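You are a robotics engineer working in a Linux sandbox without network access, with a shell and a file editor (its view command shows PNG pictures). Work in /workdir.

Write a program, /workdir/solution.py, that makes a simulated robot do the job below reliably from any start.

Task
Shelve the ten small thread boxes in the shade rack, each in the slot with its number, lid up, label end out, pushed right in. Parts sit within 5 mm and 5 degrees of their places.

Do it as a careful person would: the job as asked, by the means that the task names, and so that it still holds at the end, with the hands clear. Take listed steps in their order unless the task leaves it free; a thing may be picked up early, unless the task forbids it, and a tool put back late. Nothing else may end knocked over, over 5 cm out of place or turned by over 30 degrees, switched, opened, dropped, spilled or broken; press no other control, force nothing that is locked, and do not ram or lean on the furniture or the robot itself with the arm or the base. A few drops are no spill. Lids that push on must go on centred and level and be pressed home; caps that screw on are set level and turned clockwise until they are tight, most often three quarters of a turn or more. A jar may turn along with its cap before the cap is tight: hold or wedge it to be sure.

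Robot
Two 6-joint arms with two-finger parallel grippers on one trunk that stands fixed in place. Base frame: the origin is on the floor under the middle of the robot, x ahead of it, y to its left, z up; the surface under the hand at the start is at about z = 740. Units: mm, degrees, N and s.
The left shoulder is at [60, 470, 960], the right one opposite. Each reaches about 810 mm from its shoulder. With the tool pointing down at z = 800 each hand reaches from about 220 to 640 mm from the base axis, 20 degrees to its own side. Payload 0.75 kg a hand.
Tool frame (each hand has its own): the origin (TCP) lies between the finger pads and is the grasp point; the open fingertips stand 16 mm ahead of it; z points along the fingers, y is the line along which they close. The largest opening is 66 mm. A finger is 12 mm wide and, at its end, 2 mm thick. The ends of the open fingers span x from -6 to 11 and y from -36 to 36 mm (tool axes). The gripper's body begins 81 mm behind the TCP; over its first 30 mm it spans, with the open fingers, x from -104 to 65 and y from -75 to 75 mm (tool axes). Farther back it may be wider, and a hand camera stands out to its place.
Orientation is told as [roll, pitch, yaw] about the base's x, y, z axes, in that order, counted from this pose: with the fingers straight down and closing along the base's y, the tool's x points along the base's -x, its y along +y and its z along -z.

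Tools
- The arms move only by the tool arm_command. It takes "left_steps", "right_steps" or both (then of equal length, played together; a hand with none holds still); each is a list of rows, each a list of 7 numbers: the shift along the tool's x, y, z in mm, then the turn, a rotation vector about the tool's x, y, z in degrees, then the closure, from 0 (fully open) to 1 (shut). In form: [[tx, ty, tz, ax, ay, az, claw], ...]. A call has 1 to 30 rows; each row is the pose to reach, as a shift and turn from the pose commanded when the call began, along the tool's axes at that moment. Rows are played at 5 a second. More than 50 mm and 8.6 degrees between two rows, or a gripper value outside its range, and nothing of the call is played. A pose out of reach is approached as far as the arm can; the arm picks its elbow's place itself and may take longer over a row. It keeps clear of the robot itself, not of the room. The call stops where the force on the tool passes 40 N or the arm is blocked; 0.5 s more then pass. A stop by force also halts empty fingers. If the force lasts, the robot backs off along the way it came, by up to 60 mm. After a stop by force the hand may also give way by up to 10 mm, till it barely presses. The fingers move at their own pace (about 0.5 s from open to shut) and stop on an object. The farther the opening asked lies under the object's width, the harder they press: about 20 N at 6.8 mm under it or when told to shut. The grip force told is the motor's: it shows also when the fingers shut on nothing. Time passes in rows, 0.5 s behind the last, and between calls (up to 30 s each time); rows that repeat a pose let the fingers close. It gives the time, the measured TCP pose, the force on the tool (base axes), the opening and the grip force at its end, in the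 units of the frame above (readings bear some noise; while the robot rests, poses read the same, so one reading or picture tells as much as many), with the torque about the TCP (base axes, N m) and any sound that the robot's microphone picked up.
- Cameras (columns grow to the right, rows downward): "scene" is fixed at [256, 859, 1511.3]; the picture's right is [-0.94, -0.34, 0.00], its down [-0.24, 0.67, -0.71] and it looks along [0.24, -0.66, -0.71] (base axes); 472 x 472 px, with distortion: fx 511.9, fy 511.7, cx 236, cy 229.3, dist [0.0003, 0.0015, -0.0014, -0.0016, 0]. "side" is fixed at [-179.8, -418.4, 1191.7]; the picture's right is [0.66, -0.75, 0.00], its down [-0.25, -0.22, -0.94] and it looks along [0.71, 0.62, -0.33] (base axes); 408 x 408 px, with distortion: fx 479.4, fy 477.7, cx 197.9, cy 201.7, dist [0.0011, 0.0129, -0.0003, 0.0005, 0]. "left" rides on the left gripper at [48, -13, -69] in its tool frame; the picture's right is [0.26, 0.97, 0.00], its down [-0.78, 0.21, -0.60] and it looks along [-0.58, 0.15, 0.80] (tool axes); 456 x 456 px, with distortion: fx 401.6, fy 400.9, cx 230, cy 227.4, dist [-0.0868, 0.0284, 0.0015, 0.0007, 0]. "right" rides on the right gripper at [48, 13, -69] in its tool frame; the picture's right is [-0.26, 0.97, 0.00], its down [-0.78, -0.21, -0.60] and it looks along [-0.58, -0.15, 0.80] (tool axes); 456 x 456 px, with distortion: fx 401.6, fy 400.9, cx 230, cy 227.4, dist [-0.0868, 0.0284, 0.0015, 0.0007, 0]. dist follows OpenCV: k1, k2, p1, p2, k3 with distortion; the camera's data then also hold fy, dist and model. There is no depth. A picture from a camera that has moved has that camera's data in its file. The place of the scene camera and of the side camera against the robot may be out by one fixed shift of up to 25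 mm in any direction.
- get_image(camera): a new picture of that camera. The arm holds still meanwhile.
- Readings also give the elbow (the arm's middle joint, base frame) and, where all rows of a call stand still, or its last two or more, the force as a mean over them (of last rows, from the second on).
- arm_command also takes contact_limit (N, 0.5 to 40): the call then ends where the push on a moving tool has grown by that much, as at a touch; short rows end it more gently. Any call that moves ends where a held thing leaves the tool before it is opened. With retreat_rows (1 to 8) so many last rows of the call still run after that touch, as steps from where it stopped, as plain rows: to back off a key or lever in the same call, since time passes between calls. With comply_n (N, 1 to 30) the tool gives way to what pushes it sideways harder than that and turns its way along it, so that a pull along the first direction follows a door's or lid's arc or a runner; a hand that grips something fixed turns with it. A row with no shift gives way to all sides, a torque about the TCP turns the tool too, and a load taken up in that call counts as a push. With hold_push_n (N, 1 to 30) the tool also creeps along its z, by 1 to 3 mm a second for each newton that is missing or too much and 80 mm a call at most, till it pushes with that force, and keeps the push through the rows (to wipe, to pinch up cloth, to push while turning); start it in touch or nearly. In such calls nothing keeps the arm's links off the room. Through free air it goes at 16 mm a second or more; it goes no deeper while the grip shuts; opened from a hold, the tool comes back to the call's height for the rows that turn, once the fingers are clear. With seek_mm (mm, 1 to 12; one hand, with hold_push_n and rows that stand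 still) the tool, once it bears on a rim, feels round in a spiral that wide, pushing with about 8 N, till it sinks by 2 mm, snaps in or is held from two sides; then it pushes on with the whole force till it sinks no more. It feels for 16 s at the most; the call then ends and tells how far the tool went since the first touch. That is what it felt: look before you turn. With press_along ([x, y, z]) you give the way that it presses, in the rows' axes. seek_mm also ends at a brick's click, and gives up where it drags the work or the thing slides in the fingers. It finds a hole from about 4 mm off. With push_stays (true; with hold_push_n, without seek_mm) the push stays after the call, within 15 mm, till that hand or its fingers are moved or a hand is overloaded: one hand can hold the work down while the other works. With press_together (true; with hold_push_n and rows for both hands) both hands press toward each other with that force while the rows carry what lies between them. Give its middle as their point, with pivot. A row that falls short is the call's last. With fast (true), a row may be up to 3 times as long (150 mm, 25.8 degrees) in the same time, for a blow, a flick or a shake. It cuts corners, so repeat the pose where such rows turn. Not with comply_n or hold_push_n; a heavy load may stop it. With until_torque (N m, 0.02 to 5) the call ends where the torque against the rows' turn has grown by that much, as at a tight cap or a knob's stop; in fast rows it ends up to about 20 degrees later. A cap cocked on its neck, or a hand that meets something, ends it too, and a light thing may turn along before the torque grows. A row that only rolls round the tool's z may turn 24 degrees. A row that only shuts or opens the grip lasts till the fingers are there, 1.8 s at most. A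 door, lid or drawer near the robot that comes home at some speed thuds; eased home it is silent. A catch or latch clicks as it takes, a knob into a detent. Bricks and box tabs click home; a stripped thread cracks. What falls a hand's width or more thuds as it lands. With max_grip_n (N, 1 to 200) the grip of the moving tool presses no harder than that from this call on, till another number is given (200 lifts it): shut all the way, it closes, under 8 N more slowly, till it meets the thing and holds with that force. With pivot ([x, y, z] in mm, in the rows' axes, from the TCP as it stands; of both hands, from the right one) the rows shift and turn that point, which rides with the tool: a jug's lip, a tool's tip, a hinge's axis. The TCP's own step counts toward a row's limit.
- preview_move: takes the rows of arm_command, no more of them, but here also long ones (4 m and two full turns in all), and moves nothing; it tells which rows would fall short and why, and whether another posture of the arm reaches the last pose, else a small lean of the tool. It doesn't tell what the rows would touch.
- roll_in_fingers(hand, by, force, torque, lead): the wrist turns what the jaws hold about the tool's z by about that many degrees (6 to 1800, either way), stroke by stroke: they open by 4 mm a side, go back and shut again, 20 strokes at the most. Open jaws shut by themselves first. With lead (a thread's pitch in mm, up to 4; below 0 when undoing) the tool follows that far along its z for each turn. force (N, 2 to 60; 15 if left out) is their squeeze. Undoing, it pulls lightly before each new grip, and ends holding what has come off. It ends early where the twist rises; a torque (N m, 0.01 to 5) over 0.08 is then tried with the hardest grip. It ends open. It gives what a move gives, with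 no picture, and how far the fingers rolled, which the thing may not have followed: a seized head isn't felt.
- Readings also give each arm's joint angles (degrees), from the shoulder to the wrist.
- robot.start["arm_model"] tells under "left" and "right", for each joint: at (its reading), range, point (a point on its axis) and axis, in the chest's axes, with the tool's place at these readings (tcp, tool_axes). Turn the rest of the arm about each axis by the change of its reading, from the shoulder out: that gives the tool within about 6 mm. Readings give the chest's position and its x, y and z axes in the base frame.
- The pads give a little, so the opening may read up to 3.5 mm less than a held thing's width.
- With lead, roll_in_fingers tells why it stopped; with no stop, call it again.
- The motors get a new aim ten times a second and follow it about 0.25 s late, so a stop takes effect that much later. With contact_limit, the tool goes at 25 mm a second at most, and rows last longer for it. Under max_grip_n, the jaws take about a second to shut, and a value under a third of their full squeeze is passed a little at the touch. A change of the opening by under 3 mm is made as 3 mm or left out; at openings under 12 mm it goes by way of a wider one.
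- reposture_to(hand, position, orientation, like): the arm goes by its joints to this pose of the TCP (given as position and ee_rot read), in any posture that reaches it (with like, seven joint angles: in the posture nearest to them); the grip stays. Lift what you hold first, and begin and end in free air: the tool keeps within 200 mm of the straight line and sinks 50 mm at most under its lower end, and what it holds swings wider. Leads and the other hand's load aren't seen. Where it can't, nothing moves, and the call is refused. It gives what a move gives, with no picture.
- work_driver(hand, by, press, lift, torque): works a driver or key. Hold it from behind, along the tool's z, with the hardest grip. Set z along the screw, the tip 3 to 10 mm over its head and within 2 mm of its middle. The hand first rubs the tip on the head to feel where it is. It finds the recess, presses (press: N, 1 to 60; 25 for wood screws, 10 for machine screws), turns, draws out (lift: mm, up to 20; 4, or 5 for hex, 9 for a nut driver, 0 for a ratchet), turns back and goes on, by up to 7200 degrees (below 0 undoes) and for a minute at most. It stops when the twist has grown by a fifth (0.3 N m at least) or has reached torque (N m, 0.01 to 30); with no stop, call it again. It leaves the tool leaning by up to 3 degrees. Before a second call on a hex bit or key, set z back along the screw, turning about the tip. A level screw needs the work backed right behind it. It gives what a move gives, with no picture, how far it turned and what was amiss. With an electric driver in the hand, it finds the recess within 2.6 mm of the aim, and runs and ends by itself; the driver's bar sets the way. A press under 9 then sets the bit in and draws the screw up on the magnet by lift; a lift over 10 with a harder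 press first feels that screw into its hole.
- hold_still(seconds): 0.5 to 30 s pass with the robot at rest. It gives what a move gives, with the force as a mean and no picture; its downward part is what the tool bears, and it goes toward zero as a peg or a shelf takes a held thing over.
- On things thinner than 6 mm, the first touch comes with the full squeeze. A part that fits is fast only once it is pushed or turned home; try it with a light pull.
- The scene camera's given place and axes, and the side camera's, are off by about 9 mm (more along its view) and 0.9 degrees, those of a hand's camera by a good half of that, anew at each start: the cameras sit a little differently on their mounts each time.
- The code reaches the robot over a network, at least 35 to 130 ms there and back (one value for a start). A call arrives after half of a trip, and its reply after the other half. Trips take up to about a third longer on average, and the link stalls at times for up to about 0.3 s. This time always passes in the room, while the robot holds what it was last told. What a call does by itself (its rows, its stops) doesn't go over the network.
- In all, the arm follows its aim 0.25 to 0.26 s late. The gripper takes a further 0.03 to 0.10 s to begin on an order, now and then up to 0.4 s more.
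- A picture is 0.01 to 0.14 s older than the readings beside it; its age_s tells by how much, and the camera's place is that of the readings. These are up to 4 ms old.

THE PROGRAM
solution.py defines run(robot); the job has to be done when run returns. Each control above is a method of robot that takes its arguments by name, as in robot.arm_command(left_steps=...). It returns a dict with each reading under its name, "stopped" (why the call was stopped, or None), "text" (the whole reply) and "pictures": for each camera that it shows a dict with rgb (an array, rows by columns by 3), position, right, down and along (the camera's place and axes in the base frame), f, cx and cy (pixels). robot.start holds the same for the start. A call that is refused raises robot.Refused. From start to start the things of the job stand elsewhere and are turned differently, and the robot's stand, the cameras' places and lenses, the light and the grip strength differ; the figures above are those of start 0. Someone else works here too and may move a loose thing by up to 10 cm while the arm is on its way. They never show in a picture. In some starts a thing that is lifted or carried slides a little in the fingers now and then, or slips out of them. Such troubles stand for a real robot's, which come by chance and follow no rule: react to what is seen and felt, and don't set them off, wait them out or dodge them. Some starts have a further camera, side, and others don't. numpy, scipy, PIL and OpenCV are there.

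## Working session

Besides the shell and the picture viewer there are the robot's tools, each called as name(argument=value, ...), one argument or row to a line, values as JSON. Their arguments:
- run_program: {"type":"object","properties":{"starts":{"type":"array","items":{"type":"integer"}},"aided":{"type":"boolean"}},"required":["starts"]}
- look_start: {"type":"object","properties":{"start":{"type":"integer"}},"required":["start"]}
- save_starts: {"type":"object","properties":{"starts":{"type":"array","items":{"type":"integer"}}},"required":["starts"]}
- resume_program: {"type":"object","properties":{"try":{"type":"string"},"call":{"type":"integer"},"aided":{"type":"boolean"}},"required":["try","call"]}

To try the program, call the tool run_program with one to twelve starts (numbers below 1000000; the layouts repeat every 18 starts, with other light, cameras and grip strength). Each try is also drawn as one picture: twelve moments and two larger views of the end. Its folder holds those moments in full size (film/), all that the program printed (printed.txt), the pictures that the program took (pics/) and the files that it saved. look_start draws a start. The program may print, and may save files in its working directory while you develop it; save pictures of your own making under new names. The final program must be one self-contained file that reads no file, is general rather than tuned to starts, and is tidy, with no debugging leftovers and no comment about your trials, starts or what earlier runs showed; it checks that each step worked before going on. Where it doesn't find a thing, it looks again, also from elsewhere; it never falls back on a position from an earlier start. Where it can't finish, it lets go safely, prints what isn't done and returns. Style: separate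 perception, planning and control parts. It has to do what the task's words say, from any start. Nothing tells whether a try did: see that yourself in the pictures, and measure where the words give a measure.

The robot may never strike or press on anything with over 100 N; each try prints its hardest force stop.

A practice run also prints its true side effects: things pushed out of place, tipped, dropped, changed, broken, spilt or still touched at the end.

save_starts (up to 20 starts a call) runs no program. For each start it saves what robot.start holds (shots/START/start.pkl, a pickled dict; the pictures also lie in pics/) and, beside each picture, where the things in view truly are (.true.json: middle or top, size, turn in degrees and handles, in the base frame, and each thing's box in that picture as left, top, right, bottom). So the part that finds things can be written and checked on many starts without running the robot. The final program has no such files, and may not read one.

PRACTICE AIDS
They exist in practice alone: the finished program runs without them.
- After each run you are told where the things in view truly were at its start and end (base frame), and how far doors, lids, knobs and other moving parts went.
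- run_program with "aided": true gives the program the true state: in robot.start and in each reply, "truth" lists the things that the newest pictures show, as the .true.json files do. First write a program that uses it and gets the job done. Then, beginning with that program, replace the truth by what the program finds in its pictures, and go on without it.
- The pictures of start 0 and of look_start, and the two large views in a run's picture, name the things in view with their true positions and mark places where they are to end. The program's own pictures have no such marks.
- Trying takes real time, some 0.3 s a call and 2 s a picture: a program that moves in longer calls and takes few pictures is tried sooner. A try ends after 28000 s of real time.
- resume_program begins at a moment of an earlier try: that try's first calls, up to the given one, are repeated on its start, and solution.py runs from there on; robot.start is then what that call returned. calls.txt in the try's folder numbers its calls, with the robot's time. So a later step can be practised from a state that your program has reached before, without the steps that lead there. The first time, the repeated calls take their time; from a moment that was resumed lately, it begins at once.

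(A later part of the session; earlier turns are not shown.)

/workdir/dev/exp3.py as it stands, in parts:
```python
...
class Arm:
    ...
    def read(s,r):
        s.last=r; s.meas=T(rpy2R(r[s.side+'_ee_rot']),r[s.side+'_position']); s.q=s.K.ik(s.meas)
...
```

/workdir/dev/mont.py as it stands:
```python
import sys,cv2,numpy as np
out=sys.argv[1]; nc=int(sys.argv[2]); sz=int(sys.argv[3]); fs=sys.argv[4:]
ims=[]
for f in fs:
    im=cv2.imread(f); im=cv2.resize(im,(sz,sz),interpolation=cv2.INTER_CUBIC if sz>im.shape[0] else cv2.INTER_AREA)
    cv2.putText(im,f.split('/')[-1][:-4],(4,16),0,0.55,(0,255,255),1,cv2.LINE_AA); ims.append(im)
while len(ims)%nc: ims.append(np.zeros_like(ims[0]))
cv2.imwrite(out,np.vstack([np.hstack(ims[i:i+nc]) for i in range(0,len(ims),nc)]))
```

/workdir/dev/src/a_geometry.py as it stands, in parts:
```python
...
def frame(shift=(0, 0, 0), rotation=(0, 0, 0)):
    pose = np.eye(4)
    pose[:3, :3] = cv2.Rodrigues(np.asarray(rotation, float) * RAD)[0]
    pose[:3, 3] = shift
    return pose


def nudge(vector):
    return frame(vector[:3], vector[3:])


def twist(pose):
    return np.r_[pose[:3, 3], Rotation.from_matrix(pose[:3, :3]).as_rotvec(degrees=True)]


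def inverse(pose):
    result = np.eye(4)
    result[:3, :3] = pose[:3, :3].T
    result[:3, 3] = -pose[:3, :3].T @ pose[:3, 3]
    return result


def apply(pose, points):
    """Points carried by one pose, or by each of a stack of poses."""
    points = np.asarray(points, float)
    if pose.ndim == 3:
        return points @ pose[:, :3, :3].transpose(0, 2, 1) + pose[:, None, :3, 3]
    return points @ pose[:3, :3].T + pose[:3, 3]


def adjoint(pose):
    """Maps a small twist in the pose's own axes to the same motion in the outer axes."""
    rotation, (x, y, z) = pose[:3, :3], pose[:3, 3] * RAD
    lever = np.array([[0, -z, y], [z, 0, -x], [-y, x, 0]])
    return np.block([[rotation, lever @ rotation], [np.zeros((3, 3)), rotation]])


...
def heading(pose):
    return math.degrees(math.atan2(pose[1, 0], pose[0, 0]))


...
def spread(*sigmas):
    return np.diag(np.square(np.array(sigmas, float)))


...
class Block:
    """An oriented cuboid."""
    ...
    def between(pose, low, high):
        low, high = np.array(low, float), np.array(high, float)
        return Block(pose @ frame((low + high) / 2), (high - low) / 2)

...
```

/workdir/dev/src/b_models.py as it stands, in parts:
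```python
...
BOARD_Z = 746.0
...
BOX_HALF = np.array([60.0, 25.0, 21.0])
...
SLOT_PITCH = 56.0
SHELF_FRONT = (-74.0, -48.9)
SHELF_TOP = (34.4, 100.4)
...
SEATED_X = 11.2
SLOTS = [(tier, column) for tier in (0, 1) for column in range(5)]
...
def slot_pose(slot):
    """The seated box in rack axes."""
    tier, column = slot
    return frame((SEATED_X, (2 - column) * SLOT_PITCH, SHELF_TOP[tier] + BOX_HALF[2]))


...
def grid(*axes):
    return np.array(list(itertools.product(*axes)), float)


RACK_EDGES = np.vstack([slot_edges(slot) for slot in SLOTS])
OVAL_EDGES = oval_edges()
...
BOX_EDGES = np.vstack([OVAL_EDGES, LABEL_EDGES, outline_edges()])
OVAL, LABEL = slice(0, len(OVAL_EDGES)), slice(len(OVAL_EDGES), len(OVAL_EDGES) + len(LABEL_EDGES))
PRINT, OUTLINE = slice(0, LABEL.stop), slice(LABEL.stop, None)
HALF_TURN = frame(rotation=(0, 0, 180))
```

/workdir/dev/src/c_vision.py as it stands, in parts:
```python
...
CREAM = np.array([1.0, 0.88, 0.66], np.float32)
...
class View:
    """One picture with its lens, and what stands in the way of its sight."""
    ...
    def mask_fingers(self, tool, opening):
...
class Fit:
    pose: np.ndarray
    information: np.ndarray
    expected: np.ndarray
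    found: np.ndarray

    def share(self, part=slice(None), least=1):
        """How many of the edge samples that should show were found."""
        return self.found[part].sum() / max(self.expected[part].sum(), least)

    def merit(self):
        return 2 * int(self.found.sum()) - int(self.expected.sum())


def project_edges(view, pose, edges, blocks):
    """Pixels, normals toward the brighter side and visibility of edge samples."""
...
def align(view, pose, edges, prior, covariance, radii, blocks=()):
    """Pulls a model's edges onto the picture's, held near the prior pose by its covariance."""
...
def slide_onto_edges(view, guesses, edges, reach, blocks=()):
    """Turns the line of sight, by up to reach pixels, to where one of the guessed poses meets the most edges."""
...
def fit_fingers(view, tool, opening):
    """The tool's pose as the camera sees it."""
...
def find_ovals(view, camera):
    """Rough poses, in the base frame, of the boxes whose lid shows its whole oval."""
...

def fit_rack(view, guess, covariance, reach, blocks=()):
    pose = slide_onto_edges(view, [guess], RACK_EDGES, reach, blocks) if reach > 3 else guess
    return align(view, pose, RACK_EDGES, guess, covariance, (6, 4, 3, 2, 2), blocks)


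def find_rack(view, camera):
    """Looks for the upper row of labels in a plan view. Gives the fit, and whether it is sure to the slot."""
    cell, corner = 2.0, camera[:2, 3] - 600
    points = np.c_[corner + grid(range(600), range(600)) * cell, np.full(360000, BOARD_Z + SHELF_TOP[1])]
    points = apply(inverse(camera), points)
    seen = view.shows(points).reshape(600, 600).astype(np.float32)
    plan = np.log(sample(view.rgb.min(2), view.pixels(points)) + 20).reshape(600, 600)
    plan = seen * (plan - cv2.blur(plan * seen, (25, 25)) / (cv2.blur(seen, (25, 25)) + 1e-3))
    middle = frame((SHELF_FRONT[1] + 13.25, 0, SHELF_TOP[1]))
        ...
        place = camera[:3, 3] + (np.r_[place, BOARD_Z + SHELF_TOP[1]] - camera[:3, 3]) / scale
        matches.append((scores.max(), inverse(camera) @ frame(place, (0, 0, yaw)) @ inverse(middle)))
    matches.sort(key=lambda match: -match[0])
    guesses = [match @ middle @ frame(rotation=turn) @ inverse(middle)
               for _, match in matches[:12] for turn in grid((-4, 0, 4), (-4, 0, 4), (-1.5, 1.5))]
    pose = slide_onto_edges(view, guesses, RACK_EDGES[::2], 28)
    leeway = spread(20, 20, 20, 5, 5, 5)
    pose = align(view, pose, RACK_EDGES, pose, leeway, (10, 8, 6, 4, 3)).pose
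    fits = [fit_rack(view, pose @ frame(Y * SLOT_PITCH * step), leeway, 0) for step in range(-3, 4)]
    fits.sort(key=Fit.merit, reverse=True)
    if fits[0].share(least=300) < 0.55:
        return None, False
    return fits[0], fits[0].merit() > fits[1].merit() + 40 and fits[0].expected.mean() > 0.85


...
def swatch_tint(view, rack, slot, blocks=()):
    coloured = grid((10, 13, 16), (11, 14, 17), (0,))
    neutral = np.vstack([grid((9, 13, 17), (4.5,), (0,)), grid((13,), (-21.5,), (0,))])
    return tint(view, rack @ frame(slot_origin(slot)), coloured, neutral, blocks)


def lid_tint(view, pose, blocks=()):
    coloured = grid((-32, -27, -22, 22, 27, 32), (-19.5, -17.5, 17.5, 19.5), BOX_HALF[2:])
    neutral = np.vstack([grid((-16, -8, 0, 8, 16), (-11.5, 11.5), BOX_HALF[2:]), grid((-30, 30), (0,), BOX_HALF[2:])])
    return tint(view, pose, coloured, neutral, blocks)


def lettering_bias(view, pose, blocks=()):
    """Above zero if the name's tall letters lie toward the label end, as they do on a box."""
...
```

```bash
cd /workdir; python - <<'E'
import pickle,numpy as np
d=pickle.load(open('shots/0/start.pkl','rb')); print([k for k in d if k not in('pictures',)]); print(d['arm_model']['left']); print(d['text'][-600:])
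E
python dev/mont.py v/a.png 3 600 shots/0/pics/000_scene.png shots/0/pics/000_side.png shots/5/pics/000_scene.png; tail -30 runs/005_start0/printed.txt | cut -c1-220
```

```text
['stopped', 'text', 'time_s', 'left_position', 'left_ee_rot', 'left_ft_force', 'left_moment', 'left_gripper_width', 'left_grasp_force', 'left_joint angles', 'left_elbow', 'right_position', 'right_ee_rot', 'right_ft_force', 'right_moment', 'right_gripper_width', 'right_grasp_force', 'right_joint angles', 'right_elbow', 'chest position', 'chest axes', 'arm_model']
{'at': [52.12, 18.45, 0.01, 66.64, 0.1, 95.6, 51.98], 'range': [[-175.0, 175.0], [-104.0, 70.0], [0.0, 0.0], [2.0, 178.0], [-175.0, 175.0], [-105.0, 126.0], [-175.0, 175.0]], 'point': [[60.0, 470.0, -48.1], [60.0, 470.0, 0.0], [60.0, 470.0, 0.0], [153.0, 350.5, 265.7], [275.3, 193.2, 282.9], [336.5, 114.5, 291.4], [335.6, 115.4, 186.7]], 'axis': [[0.0, 0.0, -1.0], [0.7894, 0.6139, 0.0], [0.0, 0.0, 0.0], [0.7894, 0.6139, 0.0], [-0.6117, 0.7865, -0.0856], [0.7894, 0.6138, -0.0017], [0.0087, -0.0085, 0.9999]], 'slides': [False, False, False, False, False, False, False], 'tcp': [334.8, 116.2, 91.7], 'tool_axes': [[-1.0, 0.0018, 0.008], [0.0018, 1.0, 0.0085], [-0.0079, 0.0085, -0.9999]]}
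5, -0.1]
left_ft_force: [0.4, 0.3, 0.6]
left_moment: [0.05, -0.01, -0.03]
left_gripper_width: 65.9
left_grasp_force: 0.0
left_joint angles: [52.1, 18.4, 0.0, 66.6, 0.1, 95.6, 52.0]
left_elbow: [153.0, 350.0, 1226.1]
right_position: [330.8, -127.2, 1053.8]
right_ee_rot: [-0.7, 0.4, 0.0]
right_ft_force: [0.6, -1.0, -0.9]
right_moment: [0.0, 0.0, -0.03]
right_gripper_width: 65.9
right_grasp_force: 0.0
right_joint angles: [51.7, 16.1, 0.0, 69.8, -0.1, 95.0, 51.6]
right_elbow: [147.1, -360.1, 1232.1]
chest position: [-0.1, -0.1, 959.9]
chest axes: [[1.0, 0.0, 0.0], [0.0, 1.0, 0.0], [0.0, 0.0, 1.0]]
TRUTH [397.0, 541.0, 838.0] -87.0 1 []
go [410. 246. 915.] errs [-0.1 -0.2 -1.3] [0.  0.4 0. ] F [-5.5, 3.8, 0.9] w 49.2 11.4 t 84.4
go [420. 246. 880.] errs [-1.7  0.5 -1.3] [ 0.8  0.7 -0.7] [-2.5 -1.  -2.1] [ 0.9  0.6 -0.2] [-0.  -1.6  0.3] [-0.1 -0.2  0. ] F [1.2, 0.5, -6.3] w 49.2 11.9 t 89.8
TRUTH [463.0, 245.0, 874.0] -88.0 1 [[584.0, 190.0, 821.0]]
go [445. 246. 878.] errs [-3.8 -0.  -2.2] [-0.1  1.  -0.9] [ 0.2  0.5 -0.5] [ 0.1  0.  -0.2] F [-5.0, 3.4, 1.9] w 49.2 11.8 t 93.1
TRUTH [488.0, 247.0, 871.0] -89.0 1 [[584.0, 190.0, 821.0]]
go [459. 246. 877.] errs [-2.  -0.1 -1.7] [ 0.   0.7 -0.4] F [-9.5, 5.1, 1.2] w 49.2 11.6 t 94.5
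TRUTH [500.0, 246.0, 869.0] -89.0 2 [[584.0, 190.0, 821.0]]
go [484. 246. 877.] errs [-1.  -1.1 -0.2] [-0.4  0.3  0. ] F [-9.7, 7.0, -1.0] w 49.2 11.8 t 96.4
TRUTH [526.0, 245.0, 871.0] -89.0 1 [[584.0, 190.0, 821.0]]
go [506. 246. 877.] errs [-0.7 -1.  -1.6] [-0.2  0.3 -0.2] F [-10.9, 7.3, 0.4] w 49.2 12.1 t 98.0
TRUTH [548.0, 245.0, 870.0] -89.0 1 [[584.0, 190.0, 821.0]]
grip 62 62.2 0.0
TRUTH [548.0, 245.0, 867.0] -88.0 0 [[584.0, 190.0, 821.0]]
go [459. 246. 885.] errs [ 0.9 -0.5 -0.9] [-0.1 -0.1 -0.4] F [10.1, -7.0, -3.2] w 62.2 0.1 t 101.3
grip 30 30.3 0.0
go [457. 246. 875.] errs [ 1.  -0.5 -0.4] [-0.1  0.   0.1] F [1.2, -0.1, 5.5] w 30.3 0.0 t 105.2
go [492. 246. 875.] errs [-0.2  0.2 -0. ] [-0.2  0.3  0.2] F [-9.5, 5.6, 2.0] w 30.3 0.0 t 107.2
TRUTH [564.0, 246.0, 867.0] -90.0 0 [[584.0, 190.0, 821.0]]
go [516. 246. 875.] errs [ 0.4 -0.1  0.3] [-0.3  0.  -0. ] F [-10.7, 6.4, 2.8] w 30.3 0.0 t 109.0
TRUTH [589.0, 245.0, 867.0] -90.0 0 [[584.0, 190.0, 821.0]]
go [521. 246. 875.] errs [-0.2 -0.2  0.7] [-0.4  0.  -0.1] F [-9.9, 5.1, 2.0] w 30.3 0.0 t 110.2
TRUTH [594.0, 245.0, 867.0] -90.0 0 [[584.0, 190.0, 821.0]]
go [524. 246. 875.] errs [-0.5 -0.9 -0.6] [-0.   0.1 -0.3] F [-12.9, 7.3, 3.1] w 30.0 0.1 t 111.4
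TRUTH [596.0, 244.0, 867.0] -90.0 0 [[585.0, 190.0, 821.0]]
go [527. 246. 875.] errs [-2.8 -1.9 -2.7] [-0.3  0.6  0.1] F [-14.8, 5.3, 2.5] w 30.3 0.0 t 112.6
TRUTH [596.0, 244.0, 867.0] -90.0 0 [[585.0, 190.0, 821.0]]
go [457. 246. 875.] errs [ 0.6 -0.2 -0.2] [-0.4 -0.1 -0.1] F [10.3, -6.4, -5.3] w 30.3 0.1 t 114.2
grip 66 65.9 0.1
go [427. 246. 975.] errs [-0.7 -1.6  1. ] [-0.3 -0.  -0.3] F [1.1, -0.1, -7.5] w 65.9 0.1 t 117.6
```

View /workdir/v/a.png

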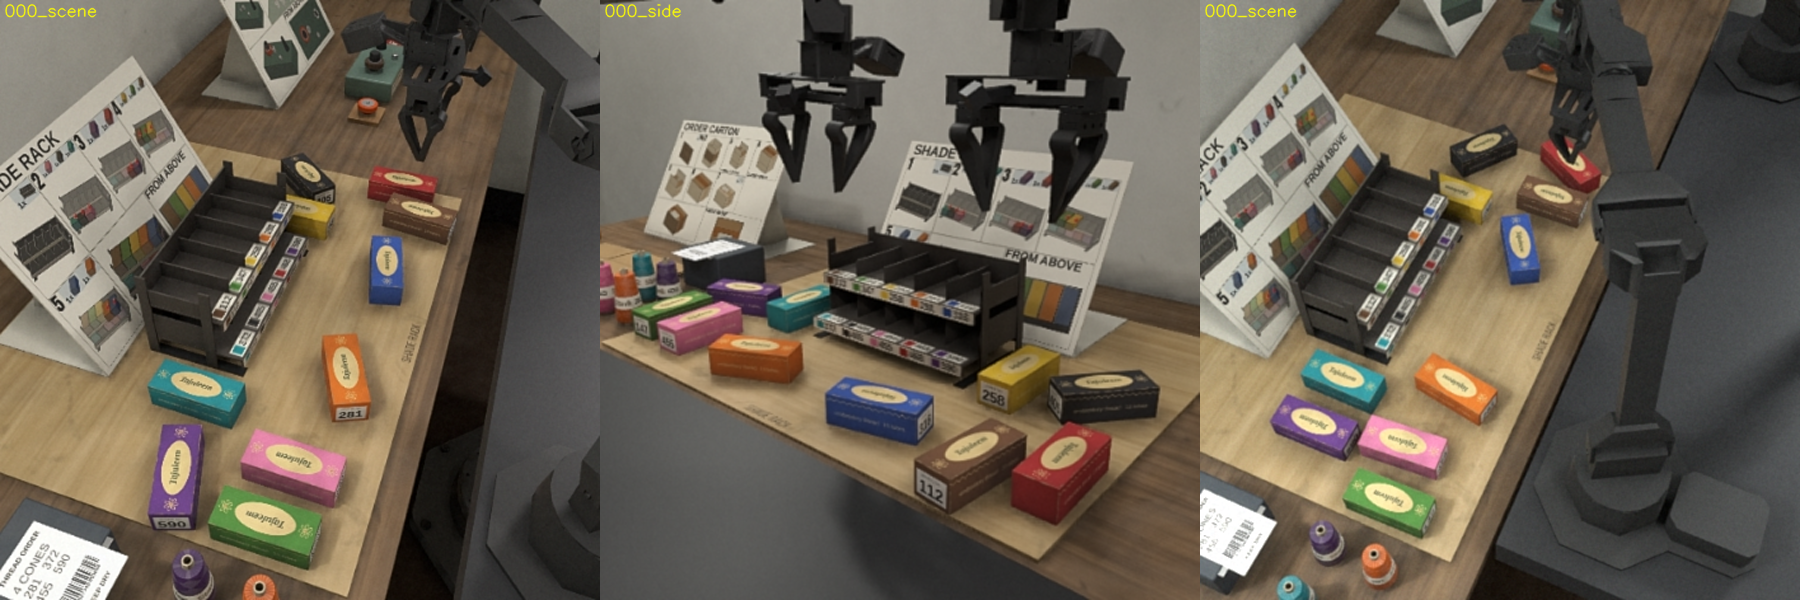

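```bash
cd /workdir; cat >> dev/src/b_models.py <<'E'

def rack_solids(rack):
    """The shelves and side walls, a little undersize, as things that hide others."""
    spans = [((-73.3, -139, 18), (74, 139, 33.7)), ((-48.2, -139, 83.5), (74, 139, 99.7)),
             ((-33, 141, 0), (74, 144, 135)), ((-33, -144, 0), (74, -141, 135))]
    return [Block.between(rack, *span) for span in spans]


def rack_bulk(rack):
    """The room that the rack takes when it is full."""
    return [Block.between(rack, (SHELF_FRONT[0], -146, 0), (74, 146, SHELF_TOP[0])),
            Block.between(rack, (SHELF_FRONT[1], -146, 0), (74, 146, 150))]


def keep_outs(rack):
    """The board, what stands behind and beside it, and the robot's own stand."""
    base = np.eye(4)
    return [Block.between(rack, (-900, -900, -200), (900, 900, 0)),
            Block.between(rack, (100, -215, 0), (500, 215, 150)),
            Block.between(rack, (135, -1200, 0), (500, 1200, 270)),
            Block.between(rack, (-260, 425, 0), (500, 900, 95)),
            Block.between(rack, (-260, -900, 0), (500, -540, 130)),
            Block.between(base, (-400, -700, 0), (185, 700, 850)),
            Block.between(base, (-100, 380, 0), (150, 560, 1010)),
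            Block.between(base, (-100, -560, 0), (150, -380, 1010))]


def shell(low, high, spacing):
    """Points on the faces of a cuboid."""
    points = grid(*[np.linspace(a, b, int((b - a) / spacing) + 2) for a, b in zip(low, high)])
    return points[(np.isclose(points, low) | np.isclose(points, high)).any(1)]


def finger_points(opening):
    """Points on both fingers in tool axes, tips first."""
    points = []
    for z in (16, 9, 2, -6, -15, -25, -36, -48, -62):
        rise = min(16 - z, 64)
        points.append(grid(np.linspace(-0.7 - 0.38 * rise, 9.2 + 0.28 * rise, 2 + rise // 14),
                           np.outer((-1, 1), opening / 2 + np.array([0, 2.4 + 0.43 * rise])).ravel(), (z,)))
    return np.vstack(points)


TIP_COUNT = 16
HAND_POINTS = np.vstack([shell((-18, -76, -97), (33, 76, -72), 30), shell((35, -35, -88), (70, 35, -65), 36),
                         shell((-108, -32, -145), (-55, 32, -103), 33), shell((-34, -34, -240), (34, 34, -110), 50)])
BOX_POINTS = shell(-BOX_HALF, BOX_HALF, 26)
DOWN = frame(rotation=(0, 180, 0))


class Chain:
    """An arm's six turning joints: base, shoulder, elbow, forearm roll, wrist pitch, wrist roll."""

    def __init__(self, start, side):
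        model = start["arm_model"][side]
        points = np.array(model["point"])
        upper = points[3] - points[1]
        self.shoulder = points[1] + start["chest position"]
        self.upper, self.forearm = np.linalg.norm(upper), np.linalg.norm(points[5] - points[3])
        self.hand = np.linalg.norm(model["tcp"] - points[5])
        self.crook = 180 - model["at"][3] - math.degrees(math.acos(
            -upper @ (points[5] - points[3]) / self.upper / self.forearm))
        self.crook = -self.crook * RAD
        self.low, self.high = np.delete(model["range"], 2, axis=0).T + np.array([[3], [-3]])
        self.low[2], self.high[2], self.low[4] = 26, 150, 10

    def forward(self, joints):
        base, shoulder, elbow, roll, pitch, spin = joints
        upper = frame(self.shoulder, Z * base) @ frame(rotation=Y * (shoulder + self.crook / RAD))
        forearm = upper @ frame(Z * self.upper, Y * (elbow - self.crook / RAD))
        return forearm @ frame(Z * self.forearm, Z * roll) @ frame(rotation=Y * pitch) @ frame(Z * self.hand, Z * spin)

    def solve(self, poses):
        """Joint angles for one pose or a stack of poses; NaN where out of reach."""
        x, y, z = np.moveaxis(poses[..., :3, 3] - poses[..., :3, 2] * self.hand - self.shoulder, -1, 0)
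        square, a, b = x * x + y * y + z * z, self.upper, self.forearm
        with np.errstate(invalid="ignore"):
            shoulder = np.arctan2(np.hypot(x, y), z) - np.arccos((a * a + square - b * b) / (2 * a * np.sqrt(square)))
            elbow = np.arccos((square - a * a - b * b) / (2 * a * b))
        base, slope = np.arctan2(y, x), shoulder + elbow
        outward = np.stack([np.cos(base), np.sin(base), 0 * base], -1)
        along = outward * np.sin(slope)[..., None] + Z * np.cos(slope)[..., None]
        across = np.cross(Z, outward)
        wrist = np.stack([np.cross(across, along), across, along], -2) @ poses[..., :3, :3]
        return np.stack([base, shoulder - self.crook, elbow + self.crook,
                         np.arctan2(wrist[..., 1, 2], wrist[..., 0, 2]), np.arccos(np.clip(wrist[..., 2, 2], -1, 1)),
                         np.arctan2(wrist[..., 2, 1], -wrist[..., 2, 0])], -1) / RAD

    def margin(self, joints):
        """Degrees left to the nearest joint limit or stretched posture; below zero if there are none."""
        return np.nan_to_num(np.minimum(joints - self.low, self.high - joints).min(-1), nan=-99.0)


E
python - <<'E'
s=open('/workdir/dev/src/b_models.py').read()
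s=s.replace('''        self.crook = 180 - model["at"][3] - math.degrees(math.acos(
            -upper @ (points[5] - points[3]) / self.upper / self.forearm))
        self.crook = -self.crook * RAD
''','''        bend = math.acos(upper @ (points[5] - points[3]) / self.upper / self.forearm)
        self.crook = model["at"][3] * RAD - bend
''')
open('/workdir/dev/src/b_models.py','w').write(s)
E
cat > dev/src/d_world.py <<'E'
# ======================================================================================
# World state: what the pictures so far say about the arms, the rack and the boxes
# ======================================================================================

SIDES = ("left", "right")
RACK = "rack"
FULL_OPENING = 66.0

# An arm's error terms: joint offsets, sag under its own weight, shift of its base, twist of its flange,
# and a twist that holds only near the present posture.
OFFSETS, SAG, BASE, FLANGE, LOCAL = slice(0, 6), slice(6, 9), slice(9, 12), slice(12, 18), slice(18, 24)
ARM_SIGMAS = np.array([1, 1.2, 1.2, 2.5, 2.5, 2.5] + [0.5] * 3 + [3] * 3 + [1.5] * 3 + [0.5] * 3
                      + [0.7] * 3 + [0.18] * 3)
ON_BOARD = spread(80, 80, 0.4, 0.2, 0.2, 30)
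ANYHOW = spread(80, 80, 80, 30, 30, 30)
MODEL_NOISE = spread(0.25, 0.25, 0.25, 0.15, 0.15, 0.15)
GATE = 30.0


def tool_reading(reply, side):
    pose = frame(reply[side + "_position"])
    pose[:3, :3] = Rotation.from_euler("xyz", reply[side + "_ee_rot"], degrees=True).as_matrix()
    return pose @ DOWN


def level(pose, height):
    return frame((*pose[:2, 3], height), Z * heading(pose))


class Estimate:
    """A Kalman filter over both arms' errors and the poses of the rack and the boxes."""

    def __init__(self, start):
        self.chains = {side: Chain(start, side) for side in SIDES}
        self.errors = {side: np.zeros(24) for side in SIDES}
        self.mounts, self.poses = {}, {}
        self.span = {side: slice(24 * index, 24 * index + 24) for index, side in enumerate(SIDES)}
        self.span.update({name: slice(48 + 6 * index, 54 + 6 * index) for index, name in enumerate([RACK] + SLOTS)})
        self.covariance = spread(*ARM_SIGMAS, *ARM_SIGMAS, *np.zeros(66))

    @staticmethod
    def flex(joints, errors):
        upper, forearm = np.sin(joints[..., 1] * RAD), np.sin((joints[..., 1] + joints[..., 2]) * RAD)
        hand = np.sin((joints[..., 1] + joints[..., 2] + joints[..., 4]) * RAD)
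        flex = np.zeros(joints.shape)
        flex[..., [1, 2, 4]] = np.stack([upper + 0.6 * forearm - 1.1, forearm - 0.8, hand], -1) * errors[SAG]
        return flex + errors[OFFSETS]

    def tool(self, side, joints, errors=None):
        """Where the tool truly is at these joint readings."""
        errors = self.errors[side] if errors is None else errors
        pose = self.chains[side].forward(joints + self.flex(joints, errors))
        return frame(errors[BASE]) @ pose @ nudge(errors[FLANGE] + errors[LOCAL])

    def camera(self, side, joints, errors=None):
        return self.tool(side, joints, errors) @ self.mounts[side]

    def joints(self, side, poses):
        """The joint readings at which the tool truly has these poses."""
        errors = self.errors[side]
        true = self.chains[side].solve(frame(-errors[BASE]) @ poses @ inverse(nudge(errors[FLANGE] + errors[LOCAL])))
        return true - self.flex(true - self.flex(true, errors), errors)

    def margin(self, side, poses):
        return self.chains[side].margin(self.joints(side, poses))

    def forget_posture(self, side, travel):
        """Lets the local error fade as the joints move away."""
        keep, index = math.exp(-travel / 15), np.arange(len(self.covariance))[self.span[side]][LOCAL]
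        self.errors[side][LOCAL] *= keep
        self.covariance[index] *= keep
        self.covariance[:, index] *= keep
        self.covariance[index, index] += ARM_SIGMAS[LOCAL] ** 2 * (1 - keep ** 2) + (ARM_SIGMAS[LOCAL] / 6) ** 2

    def put(self, name, pose, covariance):
        span = self.span[name]
        self.poses[name] = pose
        self.covariance[span] = self.covariance[:, span] = 0
        self.covariance[span, span] = covariance

    def loosen(self, name, covariance):
        self.covariance[self.span[name], self.span[name]] += covariance

    def predict(self, side, joints, name):
        """A thing's pose in the camera's axes, and how it depends on the filter's state."""
        pose, errors = self.poses[name], self.errors[side]
        seen = inverse(self.camera(side, joints)) @ pose
        jacobian = np.zeros((6, len(self.covariance)))
        for column, step in enumerate(np.eye(24) * 1e-3, self.span[side].start):
            change = inverse(self.camera(side, joints, errors + step) @ seen) @ pose
            jacobian[:, column] = np.r_[change[:3, 3], change[[2, 0, 1], [1, 2, 0]] / RAD] / 1e-3
        jacobian[:, self.span[name]] = np.kron(np.eye(2), pose[:3, :3].T)
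        return seen, jacobian

    def expect(self, side, joints, name):
        seen, jacobian = self.predict(side, joints, name)
        return seen, jacobian @ self.covariance @ jacobian.T

    def update(self, side, joints, name, fit):
        """Takes in a sighting, unless it contradicts what is known."""
        before = dict(self.errors), dict(self.poses)
        change = np.zeros(len(self.covariance))
        for _ in range(3):
            seen, jacobian = self.predict(side, joints, name)
            miss = twist(inverse(seen) @ fit.pose) + jacobian @ change
            cross = self.covariance @ jacobian.T
            weight = np.linalg.solve(np.eye(6) + fit.information @ (MODEL_NOISE + jacobian @ cross), fit.information)
            change = cross @ weight @ miss
            self.errors = {key: errors + change[self.span[key]] for key, errors in before[0].items()}
            self.poses = {key: self.moved(pose, change[self.span[key]]) for key, pose in before[1].items()}
        if miss @ weight @ miss > GATE:
            self.errors, self.poses = before
            return False
        self.covariance -= cross @ weight @ cross.T
        self.covariance = (self.covariance + self.covariance.T) / 2
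        return True

    @staticmethod
    def moved(pose, change):
        return frame(pose[:3, 3] + change[:3], change[3:]) @ frame(-pose[:3, 3]) @ pose


@dataclass
class Load:
    """A box in a hand; its pose is in tool axes."""
    side: str
    slot: tuple
    pose: np.ndarray
    measured: bool = False


class World:
    """Boxes go by the slot that they belong in."""

    def __init__(self, start):
        self.estimate = Estimate(start)
        self.told_mounts, self.last_joints = {}, {}
        self.finger_share = dict.fromkeys(SIDES, 0.0)
        self.swatches = {slot: [] for slot in SLOTS}
        self.lettering = dict.fromkeys(SLOTS, 0.0)
        self.missing = set(SLOTS)
        self.in_sight = {}
        self.rack_sure = False
        self.load = None

    @property
    def rack(self):
        return self.estimate.poses.get(RACK)

    def pose(self, slot):
        return self.estimate.poses[slot]

    def lying(self):
        held = self.load and self.load.slot
        return [slot for slot in SLOTS if slot not in self.missing and slot != held]

    def blocks(self, without=None):
        return [Block(self.pose(slot), BOX_HALF) for slot in self.lying() if slot != without]

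    def offset(self, slot):
        """The box's twist from its place in the rack."""
        return twist(inverse(self.rack @ slot_pose(slot)) @ self.pose(slot))

    def in_lane(self, slot):
        """Whether the box rests on its shelf, lined up with its slot."""
        x, y, z, roll, pitch, yaw = self.offset(slot)
        return (slot not in self.missing and SHELF_FRONT[slot[0]] - SEATED_X < x < 10
                and abs(y) < 7 and abs(z) < 4 and max(abs(roll), abs(pitch)) < 5 and abs(yaw) < 9)

    def seated(self, slot):
        return self.in_lane(slot) and self.offset(slot)[0] > -2.2

    def release(self, tool):
        load, self.load = self.load, None
        self.estimate.put(load.slot, tool @ load.pose, spread(4, 4, 4, 3, 3, 3))

    def lose(self, tool):
        self.missing.add(self.load.slot)
        self.release(tool)

    def learn_mount(self, side, reply, picture):
        """Needs a picture taken at rest, with the readings that go with it."""
        self.told_mounts[side] = inverse(tool_reading(reply, side)) @ View(picture).told
        self.estimate.mounts[side] = self.told_mounts[side]

    def observe(self, side, picture, opening):
        """Takes in a hand camera's picture and gives the joint readings at which it was taken."""
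        view, estimate = View(picture), self.estimate
        joints = estimate.chains[side].solve(view.told @ inverse(self.told_mounts[side]))
        estimate.forget_posture(side, np.abs(joints - self.last_joints.get(side, joints)).max())
        self.last_joints[side] = joints
        if self.rack is None or self.finger_share[side] < 0.7 and opening > 60:
            self.see_fingers(side, view, opening)
        view.mask_fingers(inverse(estimate.mounts[side]), opening)
        self.in_sight = {}
        if self.load and self.load.side == side:
            self.see_load(side, view)
        self.see_rack(side, view)
        if all(self.swatches.values()):
            self.see_boxes(side, view)
        return joints

    def cover(self, side, without=None):
        """What may hide things from the camera, in its axes."""
        blocks = self.blocks(without) + rack_solids(self.rack)
        to_camera = inverse(self.estimate.camera(side, self.last_joints[side]))
        blocks = [Block(to_camera @ block.pose, block.half) for block in blocks]
        if self.load and self.load.side == side and self.load.slot != without:
            blocks.append(Block(inverse(self.estimate.mounts[side]) @ self.load.pose, BOX_HALF + 1.5))
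        return blocks

    def see_fingers(self, side, view, opening):
        fit = fit_fingers(view, inverse(self.told_mounts[side]), opening)
        if fit.share(least=50) > max(0.6, self.finger_share[side]):
            self.finger_share[side] = fit.share(least=50)
            self.estimate.mounts[side] = inverse(fit.pose)

    def see_load(self, side, view):
        mount = self.estimate.mounts[side]
        fit = fit_held_box(view, inverse(mount), self.load.pose, self.cover(side, self.load.slot))
        self.load.measured = fit is not None
        if fit:
            self.load.pose = mount @ fit.pose
            self.in_sight[self.load.slot] = fit

    def see_rack(self, side, view):
        estimate, joints = self.estimate, self.last_joints[side]
        if not self.rack_sure:
            camera = estimate.camera(side, joints)
            fit, self.rack_sure = find_rack(view, camera)
            if fit is None or self.rack is not None and not self.rack_sure:
                return
            estimate.put(RACK, level(camera @ fit.pose, BOARD_Z), spread(80, 80, 0.1, 0.05, 0.05, 30))
            if not self.rack_sure:
                return
        else:
            guess, covariance = estimate.expect(side, joints, RACK)
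            fit = track_rack(view, guess, covariance, self.cover(side))
        if fit and estimate.update(side, joints, RACK, fit):
            self.in_sight[RACK] = fit
            blocks = self.cover(side)
            for slot, tints in self.swatches.items():
                colour = swatch_tint(view, fit.pose, slot, blocks) if len(tints) < 5 else None
                if colour is not None:
                    tints.append(colour)

    def identify(self, colour):
        """The slot whose swatch has the lid's colour, if one clearly has."""
        if colour is None:
            return None
        misses = np.array([colour + np.log(CREAM) - np.median(self.swatches[slot], axis=0) for slot in SLOTS])
        distances = np.linalg.norm(misses - 0.5 * misses.mean(1, keepdims=True), axis=1)
        best, second = np.argsort(distances)[:2]
        return SLOTS[best] if distances[best] < min(0.35, 0.7 * distances[second]) else None

    def see_boxes(self, side, view):
        estimate, joints = self.estimate, self.last_joints[side]
        held = self.load and self.load.slot
        camera = estimate.camera(side, joints)
        for pose in find_ovals(view, camera):
            fit = fit_new_box(view, inverse(camera) @ pose)
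            slot = fit and self.identify(lid_tint(view, fit.pose))
            if slot and slot != held and slot not in self.in_sight:
                self.take_sighting(side, view, slot, fit)
        for slot in SLOTS:
            if slot in estimate.poses and slot != held and slot not in self.in_sight:
                guess, covariance = estimate.expect(side, joints, slot)
                blocks = self.cover(side, slot)
                fit = track_box(view, guess, covariance, blocks)
                if fit and self.identify(lid_tint(view, fit.pose, blocks)) in (slot, None):
                    self.take_sighting(side, view, slot, fit)
                elif project_edges(view, guess, OVAL_EDGES, blocks)[2].mean() > 0.8 and not self.seated(slot):
                    self.missing.add(slot)

    def take_sighting(self, side, view, slot, fit):
        estimate, joints = self.estimate, self.last_joints[side]
        known = slot in estimate.poses
        if known and (estimate.camera(side, joints) @ fit.pose)[:3, 0] @ self.pose(slot)[:3, 0] < 0:
            fit = fit.turned()
        if not (known and estimate.update(side, joints, slot, fit)):
            pose = estimate.camera(side, joints) @ fit.pose
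            if not (known and gap(pose, self.pose(slot)) < 15):
                self.lettering[slot] = 0.0
            estimate.put(slot, level(pose, BOARD_Z + BOX_HALF[2]), ON_BOARD)
            if not estimate.update(side, joints, slot, fit):
                estimate.put(slot, pose, ANYHOW)
                estimate.update(side, joints, slot, fit)
        self.lettering[slot] += lettering_bias(view, fit.pose, self.cover(side, slot)) + fit.label_evidence
        if self.lettering[slot] < 0:
            self.lettering[slot] *= -1
            estimate.poses[slot], fit = self.pose(slot) @ HALF_TURN, fit.turned()
        self.missing.discard(slot)
        self.in_sight[slot] = fit


E
python - <<'E'
s=open('/workdir/dev/src/c_vision.py').read()
s=s.replace('''    def merit(self):''','''    def turned(self):
        """The same sighting of a box, with its ends swapped."""
        swap = adjoint(HALF_TURN)
        return Fit(self.pose @ HALF_TURN, swap @ self.information @ swap, self.expected, self.found,
                   -self.label_evidence)

    def merit(self):''')
s=s.replace('''    found: np.ndarray

''','''    found: np.ndarray
    label_evidence: float = 0.0

''')
a=s.index('def fit_rack'); b=s.index('def find_rack')
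s=s[:a]+'''def search_reach(view, pose, points, covariance):
    """How many pixels from their expected places these points of a thing may show."""
    pixels = view.pixels(apply(pose, points))
    factor = np.linalg.cholesky(covariance + 1e-6 * np.eye(6))
    variance = sum(((view.pixels(apply(pose @ nudge(step), points)) - pixels) ** 2).sum(1) for step in factor.T)
    return int(np.clip(2.5 * math.sqrt(np.median(variance)) + 3, 5, 45))


def track(view, guess, covariance, guide, edges, blocks):
    """Fits a model near its expected pose; the guide edges, which are the clearest, lead the way."""
    seen = project_edges(view, guess, guide, blocks)[2]
    if seen.sum() < 18:
        return None
    leeway = 4 * covariance + spread(1.5, 1.5, 1.5, 0.7, 0.7, 0.7)
    pose = slide_onto_edges(view, [guess], guide, search_reach(view, guess, guide[seen, :3], covariance), blocks)
    pose = align(view, pose, guide, guess, leeway, (9, 6, 4), blocks).pose
    return align(view, pose, edges, guess, leeway, (6, 4, 3, 2), blocks)


def track_rack(view, guess, covariance, blocks):
    fit = track(view, guess, covariance, RACK_EDGES, RACK_EDGES, blocks)
    return fit if fit and fit.share(least=30) > 0.55 else None


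def judge_box(fit):
    """Passes a fit that rests on enough of the box's print, and notes whether the label end is borne out."""
    if fit is None or max(fit.share(OVAL, 22), fit.share(LABEL, 22)) < 0.65 or fit.share(OUTLINE, 10) < 0.3:
        return None
    if fit.expected[LABEL].sum() >= 20:
        fit.label_evidence = fit.share(LABEL) - 0.4
    return fit


def track_box(view, guess, covariance, blocks):
    return judge_box(track(view, guess, covariance, BOX_EDGES[PRINT], BOX_EDGES, blocks))


def fit_new_box(view, guess):
    leeway = spread(10, 10, 15, 6, 6, 6)
    pose = align(view, guess, OVAL_EDGES, guess, leeway, (4, 3, 2)).pose
    if lettering_bias(view, pose) < 0:
        pose, guess = pose @ HALF_TURN, guess @ HALF_TURN
    return judge_box(align(view, pose, BOX_EDGES, guess, leeway, (7, 5, 3, 2)))


def fit_held_box(view, tool, held, blocks):
    """Finds the box between the fingers, where it may have slid and swung since it was last seen."""
    mapping = adjoint(inverse(held))
    covariance = mapping @ spread(3, 0.7, 3, 0.7, 2.5, 1.2) @ mapping.T
    fit = track_box(view, tool @ held, covariance, blocks)
    if fit and fit.share(PRINT) > 0.8:
        return fit
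    guesses = [tool @ frame((x, 0, z), Y * swing) @ held
               for x, z, swing in grid((-12, 0, 12), (-6, 0, 6, 12), range(-30, 31, 6))]
    guess = slide_onto_edges(view, guesses, BOX_EDGES[PRINT], 24, blocks)
    return max(filter(None, (fit, track_box(view, guess, covariance, blocks))), key=Fit.merit, default=None)


'''+s[b:]
s=s.replace('''    fits = [fit_rack(view, pose @ frame(Y * SLOT_PITCH * step), leeway, 0) for step in range(-3, 4)]
    fits.sort(key=Fit.merit, reverse=True)''','''    shifted = [pose @ frame(Y * SLOT_PITCH * step) for step in range(-3, 4)]
    fits = sorted((align(view, pose, RACK_EDGES, pose, leeway, (6, 4, 3, 2, 2)) for pose in shifted),
                  key=Fit.merit, reverse=True)''')
open('/workdir/dev/src/c_vision.py','w').write(s)
E
cat > dev/t8.py <<'E'
import sys; sys.path.insert(0,'dev')
import lib; from lib import *
import time
LOG=pickle.load(open('runs/005_start0/log.pkl','rb')); st=LOG[0]['reply']; W=World(st)
for side in SIDES:
    c=W.estimate.chains[side]; T=tool_reading(st,side); q=c.solve(T); print(c.crook/RAD,q,twist(inverse(T)@c.forward(q)),c.low,c.high)
P=[e for e in LOG if e['kind']=='pic']
W.learn_mount('left',P[0]['last'],P[0]['reply']['pictures']['left'])
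def show(tag,t):
    print(tag,'%.2fs'%(time.time()-t),{k:'%.2f/%d'%(f.share(),f.expected.sum()) for k,f in W.in_sight.items()},W.estimate.errors['left'][:6],W.estimate.errors['left'][LOCAL])
t=time.time(); W.observe('left',st['pictures']['left'],66); show('start',t)
L3=pickle.load(open('runs/003_start0/log.pkl','rb'))
for e in L3:
    if e['kind']=='pic' and 'left' in e['reply']['pictures']: t=time.time(); W.observe('left',e['reply']['pictures']['left'],66); show('r3',t)
print(twist(W.rack),W.estimate.errors['left'])
for e in P[:3]: t=time.time(); W.observe('left',e['reply']['pictures']['left'],66); show(e['tag'],t)
for k in W.lying(): print(k,twist(W.pose(k)),W.lettering[k])
E
python dev/t8.py
```

```text
11.232655180233609 [-52.1   18.44  66.63  -0.09  95.63 -52.  ] [-0. -0.  0.  0. -0.  0.] [-172. -101.   26. -172.   10. -172.] [172.  67. 150. 172. 123. 172.]
11.234259755964958 [51.74 16.13 69.67 -0.12 95.   51.73] [-0.  0. -0. -0. -0. -0.] [-172. -101.   26. -172.   10. -172.] [172.  67. 150. 172. 123. 172.]
start 3.55s {'rack': '0.84/536'} [-0.02 -0.01  0.09  0.74  1.36  0.05] [-0.   -0.   -0.02 -0.01  0.    0.  ]
r3 0.15s {'rack': '0.93/325', (1, 3): '0.90/81'} [-0.01  0.    0.14  0.85  1.23  1.26] [ 0.02  0.03  0.01 -0.02 -0.   -0.01]
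r3 0.12s {'rack': '0.92/425'} [-0.01  0.06  0.06  0.84  1.26  1.31] [-0.01  0.03  0.02 -0.01  0.   -0.  ]
r3 0.12s {'rack': '0.92/421'} [-0.01  0.01  0.23  0.85  1.07  1.25] [ 0.05  0.12 -0.18 -0.    0.03  0.  ]
r3 0.12s {'rack': '0.88/391'} [-0.02  0.05  0.09  0.86  1.2   1.16] [-0.1  -0.08  0.1   0.   -0.01  0.01]
r3 0.11s {'rack': '0.90/409'} [-0.01  0.    0.25  0.84  1.07  1.13] [-0.07  0.18 -0.16  0.01  0.02  0.02]
r3 0.10s {'rack': '0.81/289'} [ 0.   -0.03  0.34  0.83  1.05  1.12] [-0.15  0.17 -0.22  0.01  0.01  0.03]
r3 0.09s {'rack': '0.86/221'} [ 0.01 -0.05  0.37  0.84  1.07  1.11] [-0.12  0.1  -0.35  0.   -0.02  0.04]
r3 0.10s {'rack': '0.86/428'} [ 0.01 -0.04  0.35  0.85  1.08  1.12] [-0.23 -0.14  0.38  0.02 -0.04  0.06]
r3 0.08s {'rack': '0.83/41'} [ 0.02 -0.08  0.41  0.83  1.07  1.11] [ 0.13 -0.14  0.27  0.03  0.02  0.02]
r3 0.10s {} [ 0.02 -0.08  0.41  0.83  1.07  1.11] [ 0. -0.  0.  0.  0.  0.]
r3 0.11s {'rack': '0.90/276'} [ 0.02 -0.1   0.43  0.84  1.06  1.1 ] [ 0.02 -0.01  0.04 -0.02  0.02 -0.06]
r3 0.15s {'rack': '0.84/431', (0, 0): '0.86/87'} [ 0.02 -0.13  0.44  0.84  1.03  1.14] [ 0.01 -0.19 -0.13 -0.02  0.02 -0.01]
r3 0.12s {'rack': '0.89/186', (0, 0): '0.80/49'} [ 0.02 -0.07  0.36  0.85  1.04  1.14] [ 0.07 -0.27 -0.21  0.01  0.06 -0.03]
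r3 0.17s {'rack': '0.93/104', (0, 0): '0.89/119', (0, 4): '0.89/88'} [ 0.02 -0.06  0.36  0.84  1.02  1.16] [-0.03 -0.    0.11  0.05 -0.05  0.06]
r3 0.20s {'rack': '0.84/58', (0, 0): '0.80/119', (0, 4): '0.92/118', (1, 1): '0.95/111', (0, 2): '0.97/72'} [0.01 0.01 0.32 0.83 1.02 1.14] [-0.24 -0.03 -0.19  0.06 -0.08  0.01]
[579.78 192.46 746.    -0.01  -0.     0.39] [ 0.01  0.01  0.32  0.83  1.02  1.14 -0.03  0.07  0.11 -0.   -0.01  1.38 -1.42 -0.73 -0.08 -0.06  0.06  0.05 -0.24 -0.03 -0.19  0.06 -0.08  0.01]
high 0.18s {(0, 4): '0.87/126', (0, 0): '0.86/104', (1, 1): '0.90/105', (0, 2): '0.91/89'} [ 0.02 -0.03  0.36  0.83  1.    1.18] [ 0.29  0.07 -0.11 -0.   -0.05  0.01]
hover 0.20s {(0, 4): '0.79/126', (0, 0): '0.78/111', (0, 2): '0.84/159', (1, 1): '0.90/82'} [0.02 0.   0.36 0.83 0.99 1.18] [ 0.24  0.06 -0.24  0.   -0.01 -0.05]
down 0.15s {(0, 0): '0.90/71', (0, 2): '0.82/154'} [0.02 0.01 0.35 0.83 0.99 1.19] [ 0.23  0.09 -0.11  0.01 -0.02 -0.05]
(0, 0) [544.96 397.43 766.93   0.12   0.08 179.59] 2.1487125263456757
(0, 2) [384.4  458.43 767.11   0.02   0.07   0.3 ] 2.9906983301720977
(0, 4) [513.22 516.39 766.84   0.1   -0.07 -70.04] 1.439743503434686
(1, 1) [388.95 540.65 767.     0.02   0.08   1.63] 0.4490959425425669
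(1, 3) [366.35 301.77 766.98   0.01   0.01 -64.95] 0.42248582450451716
```

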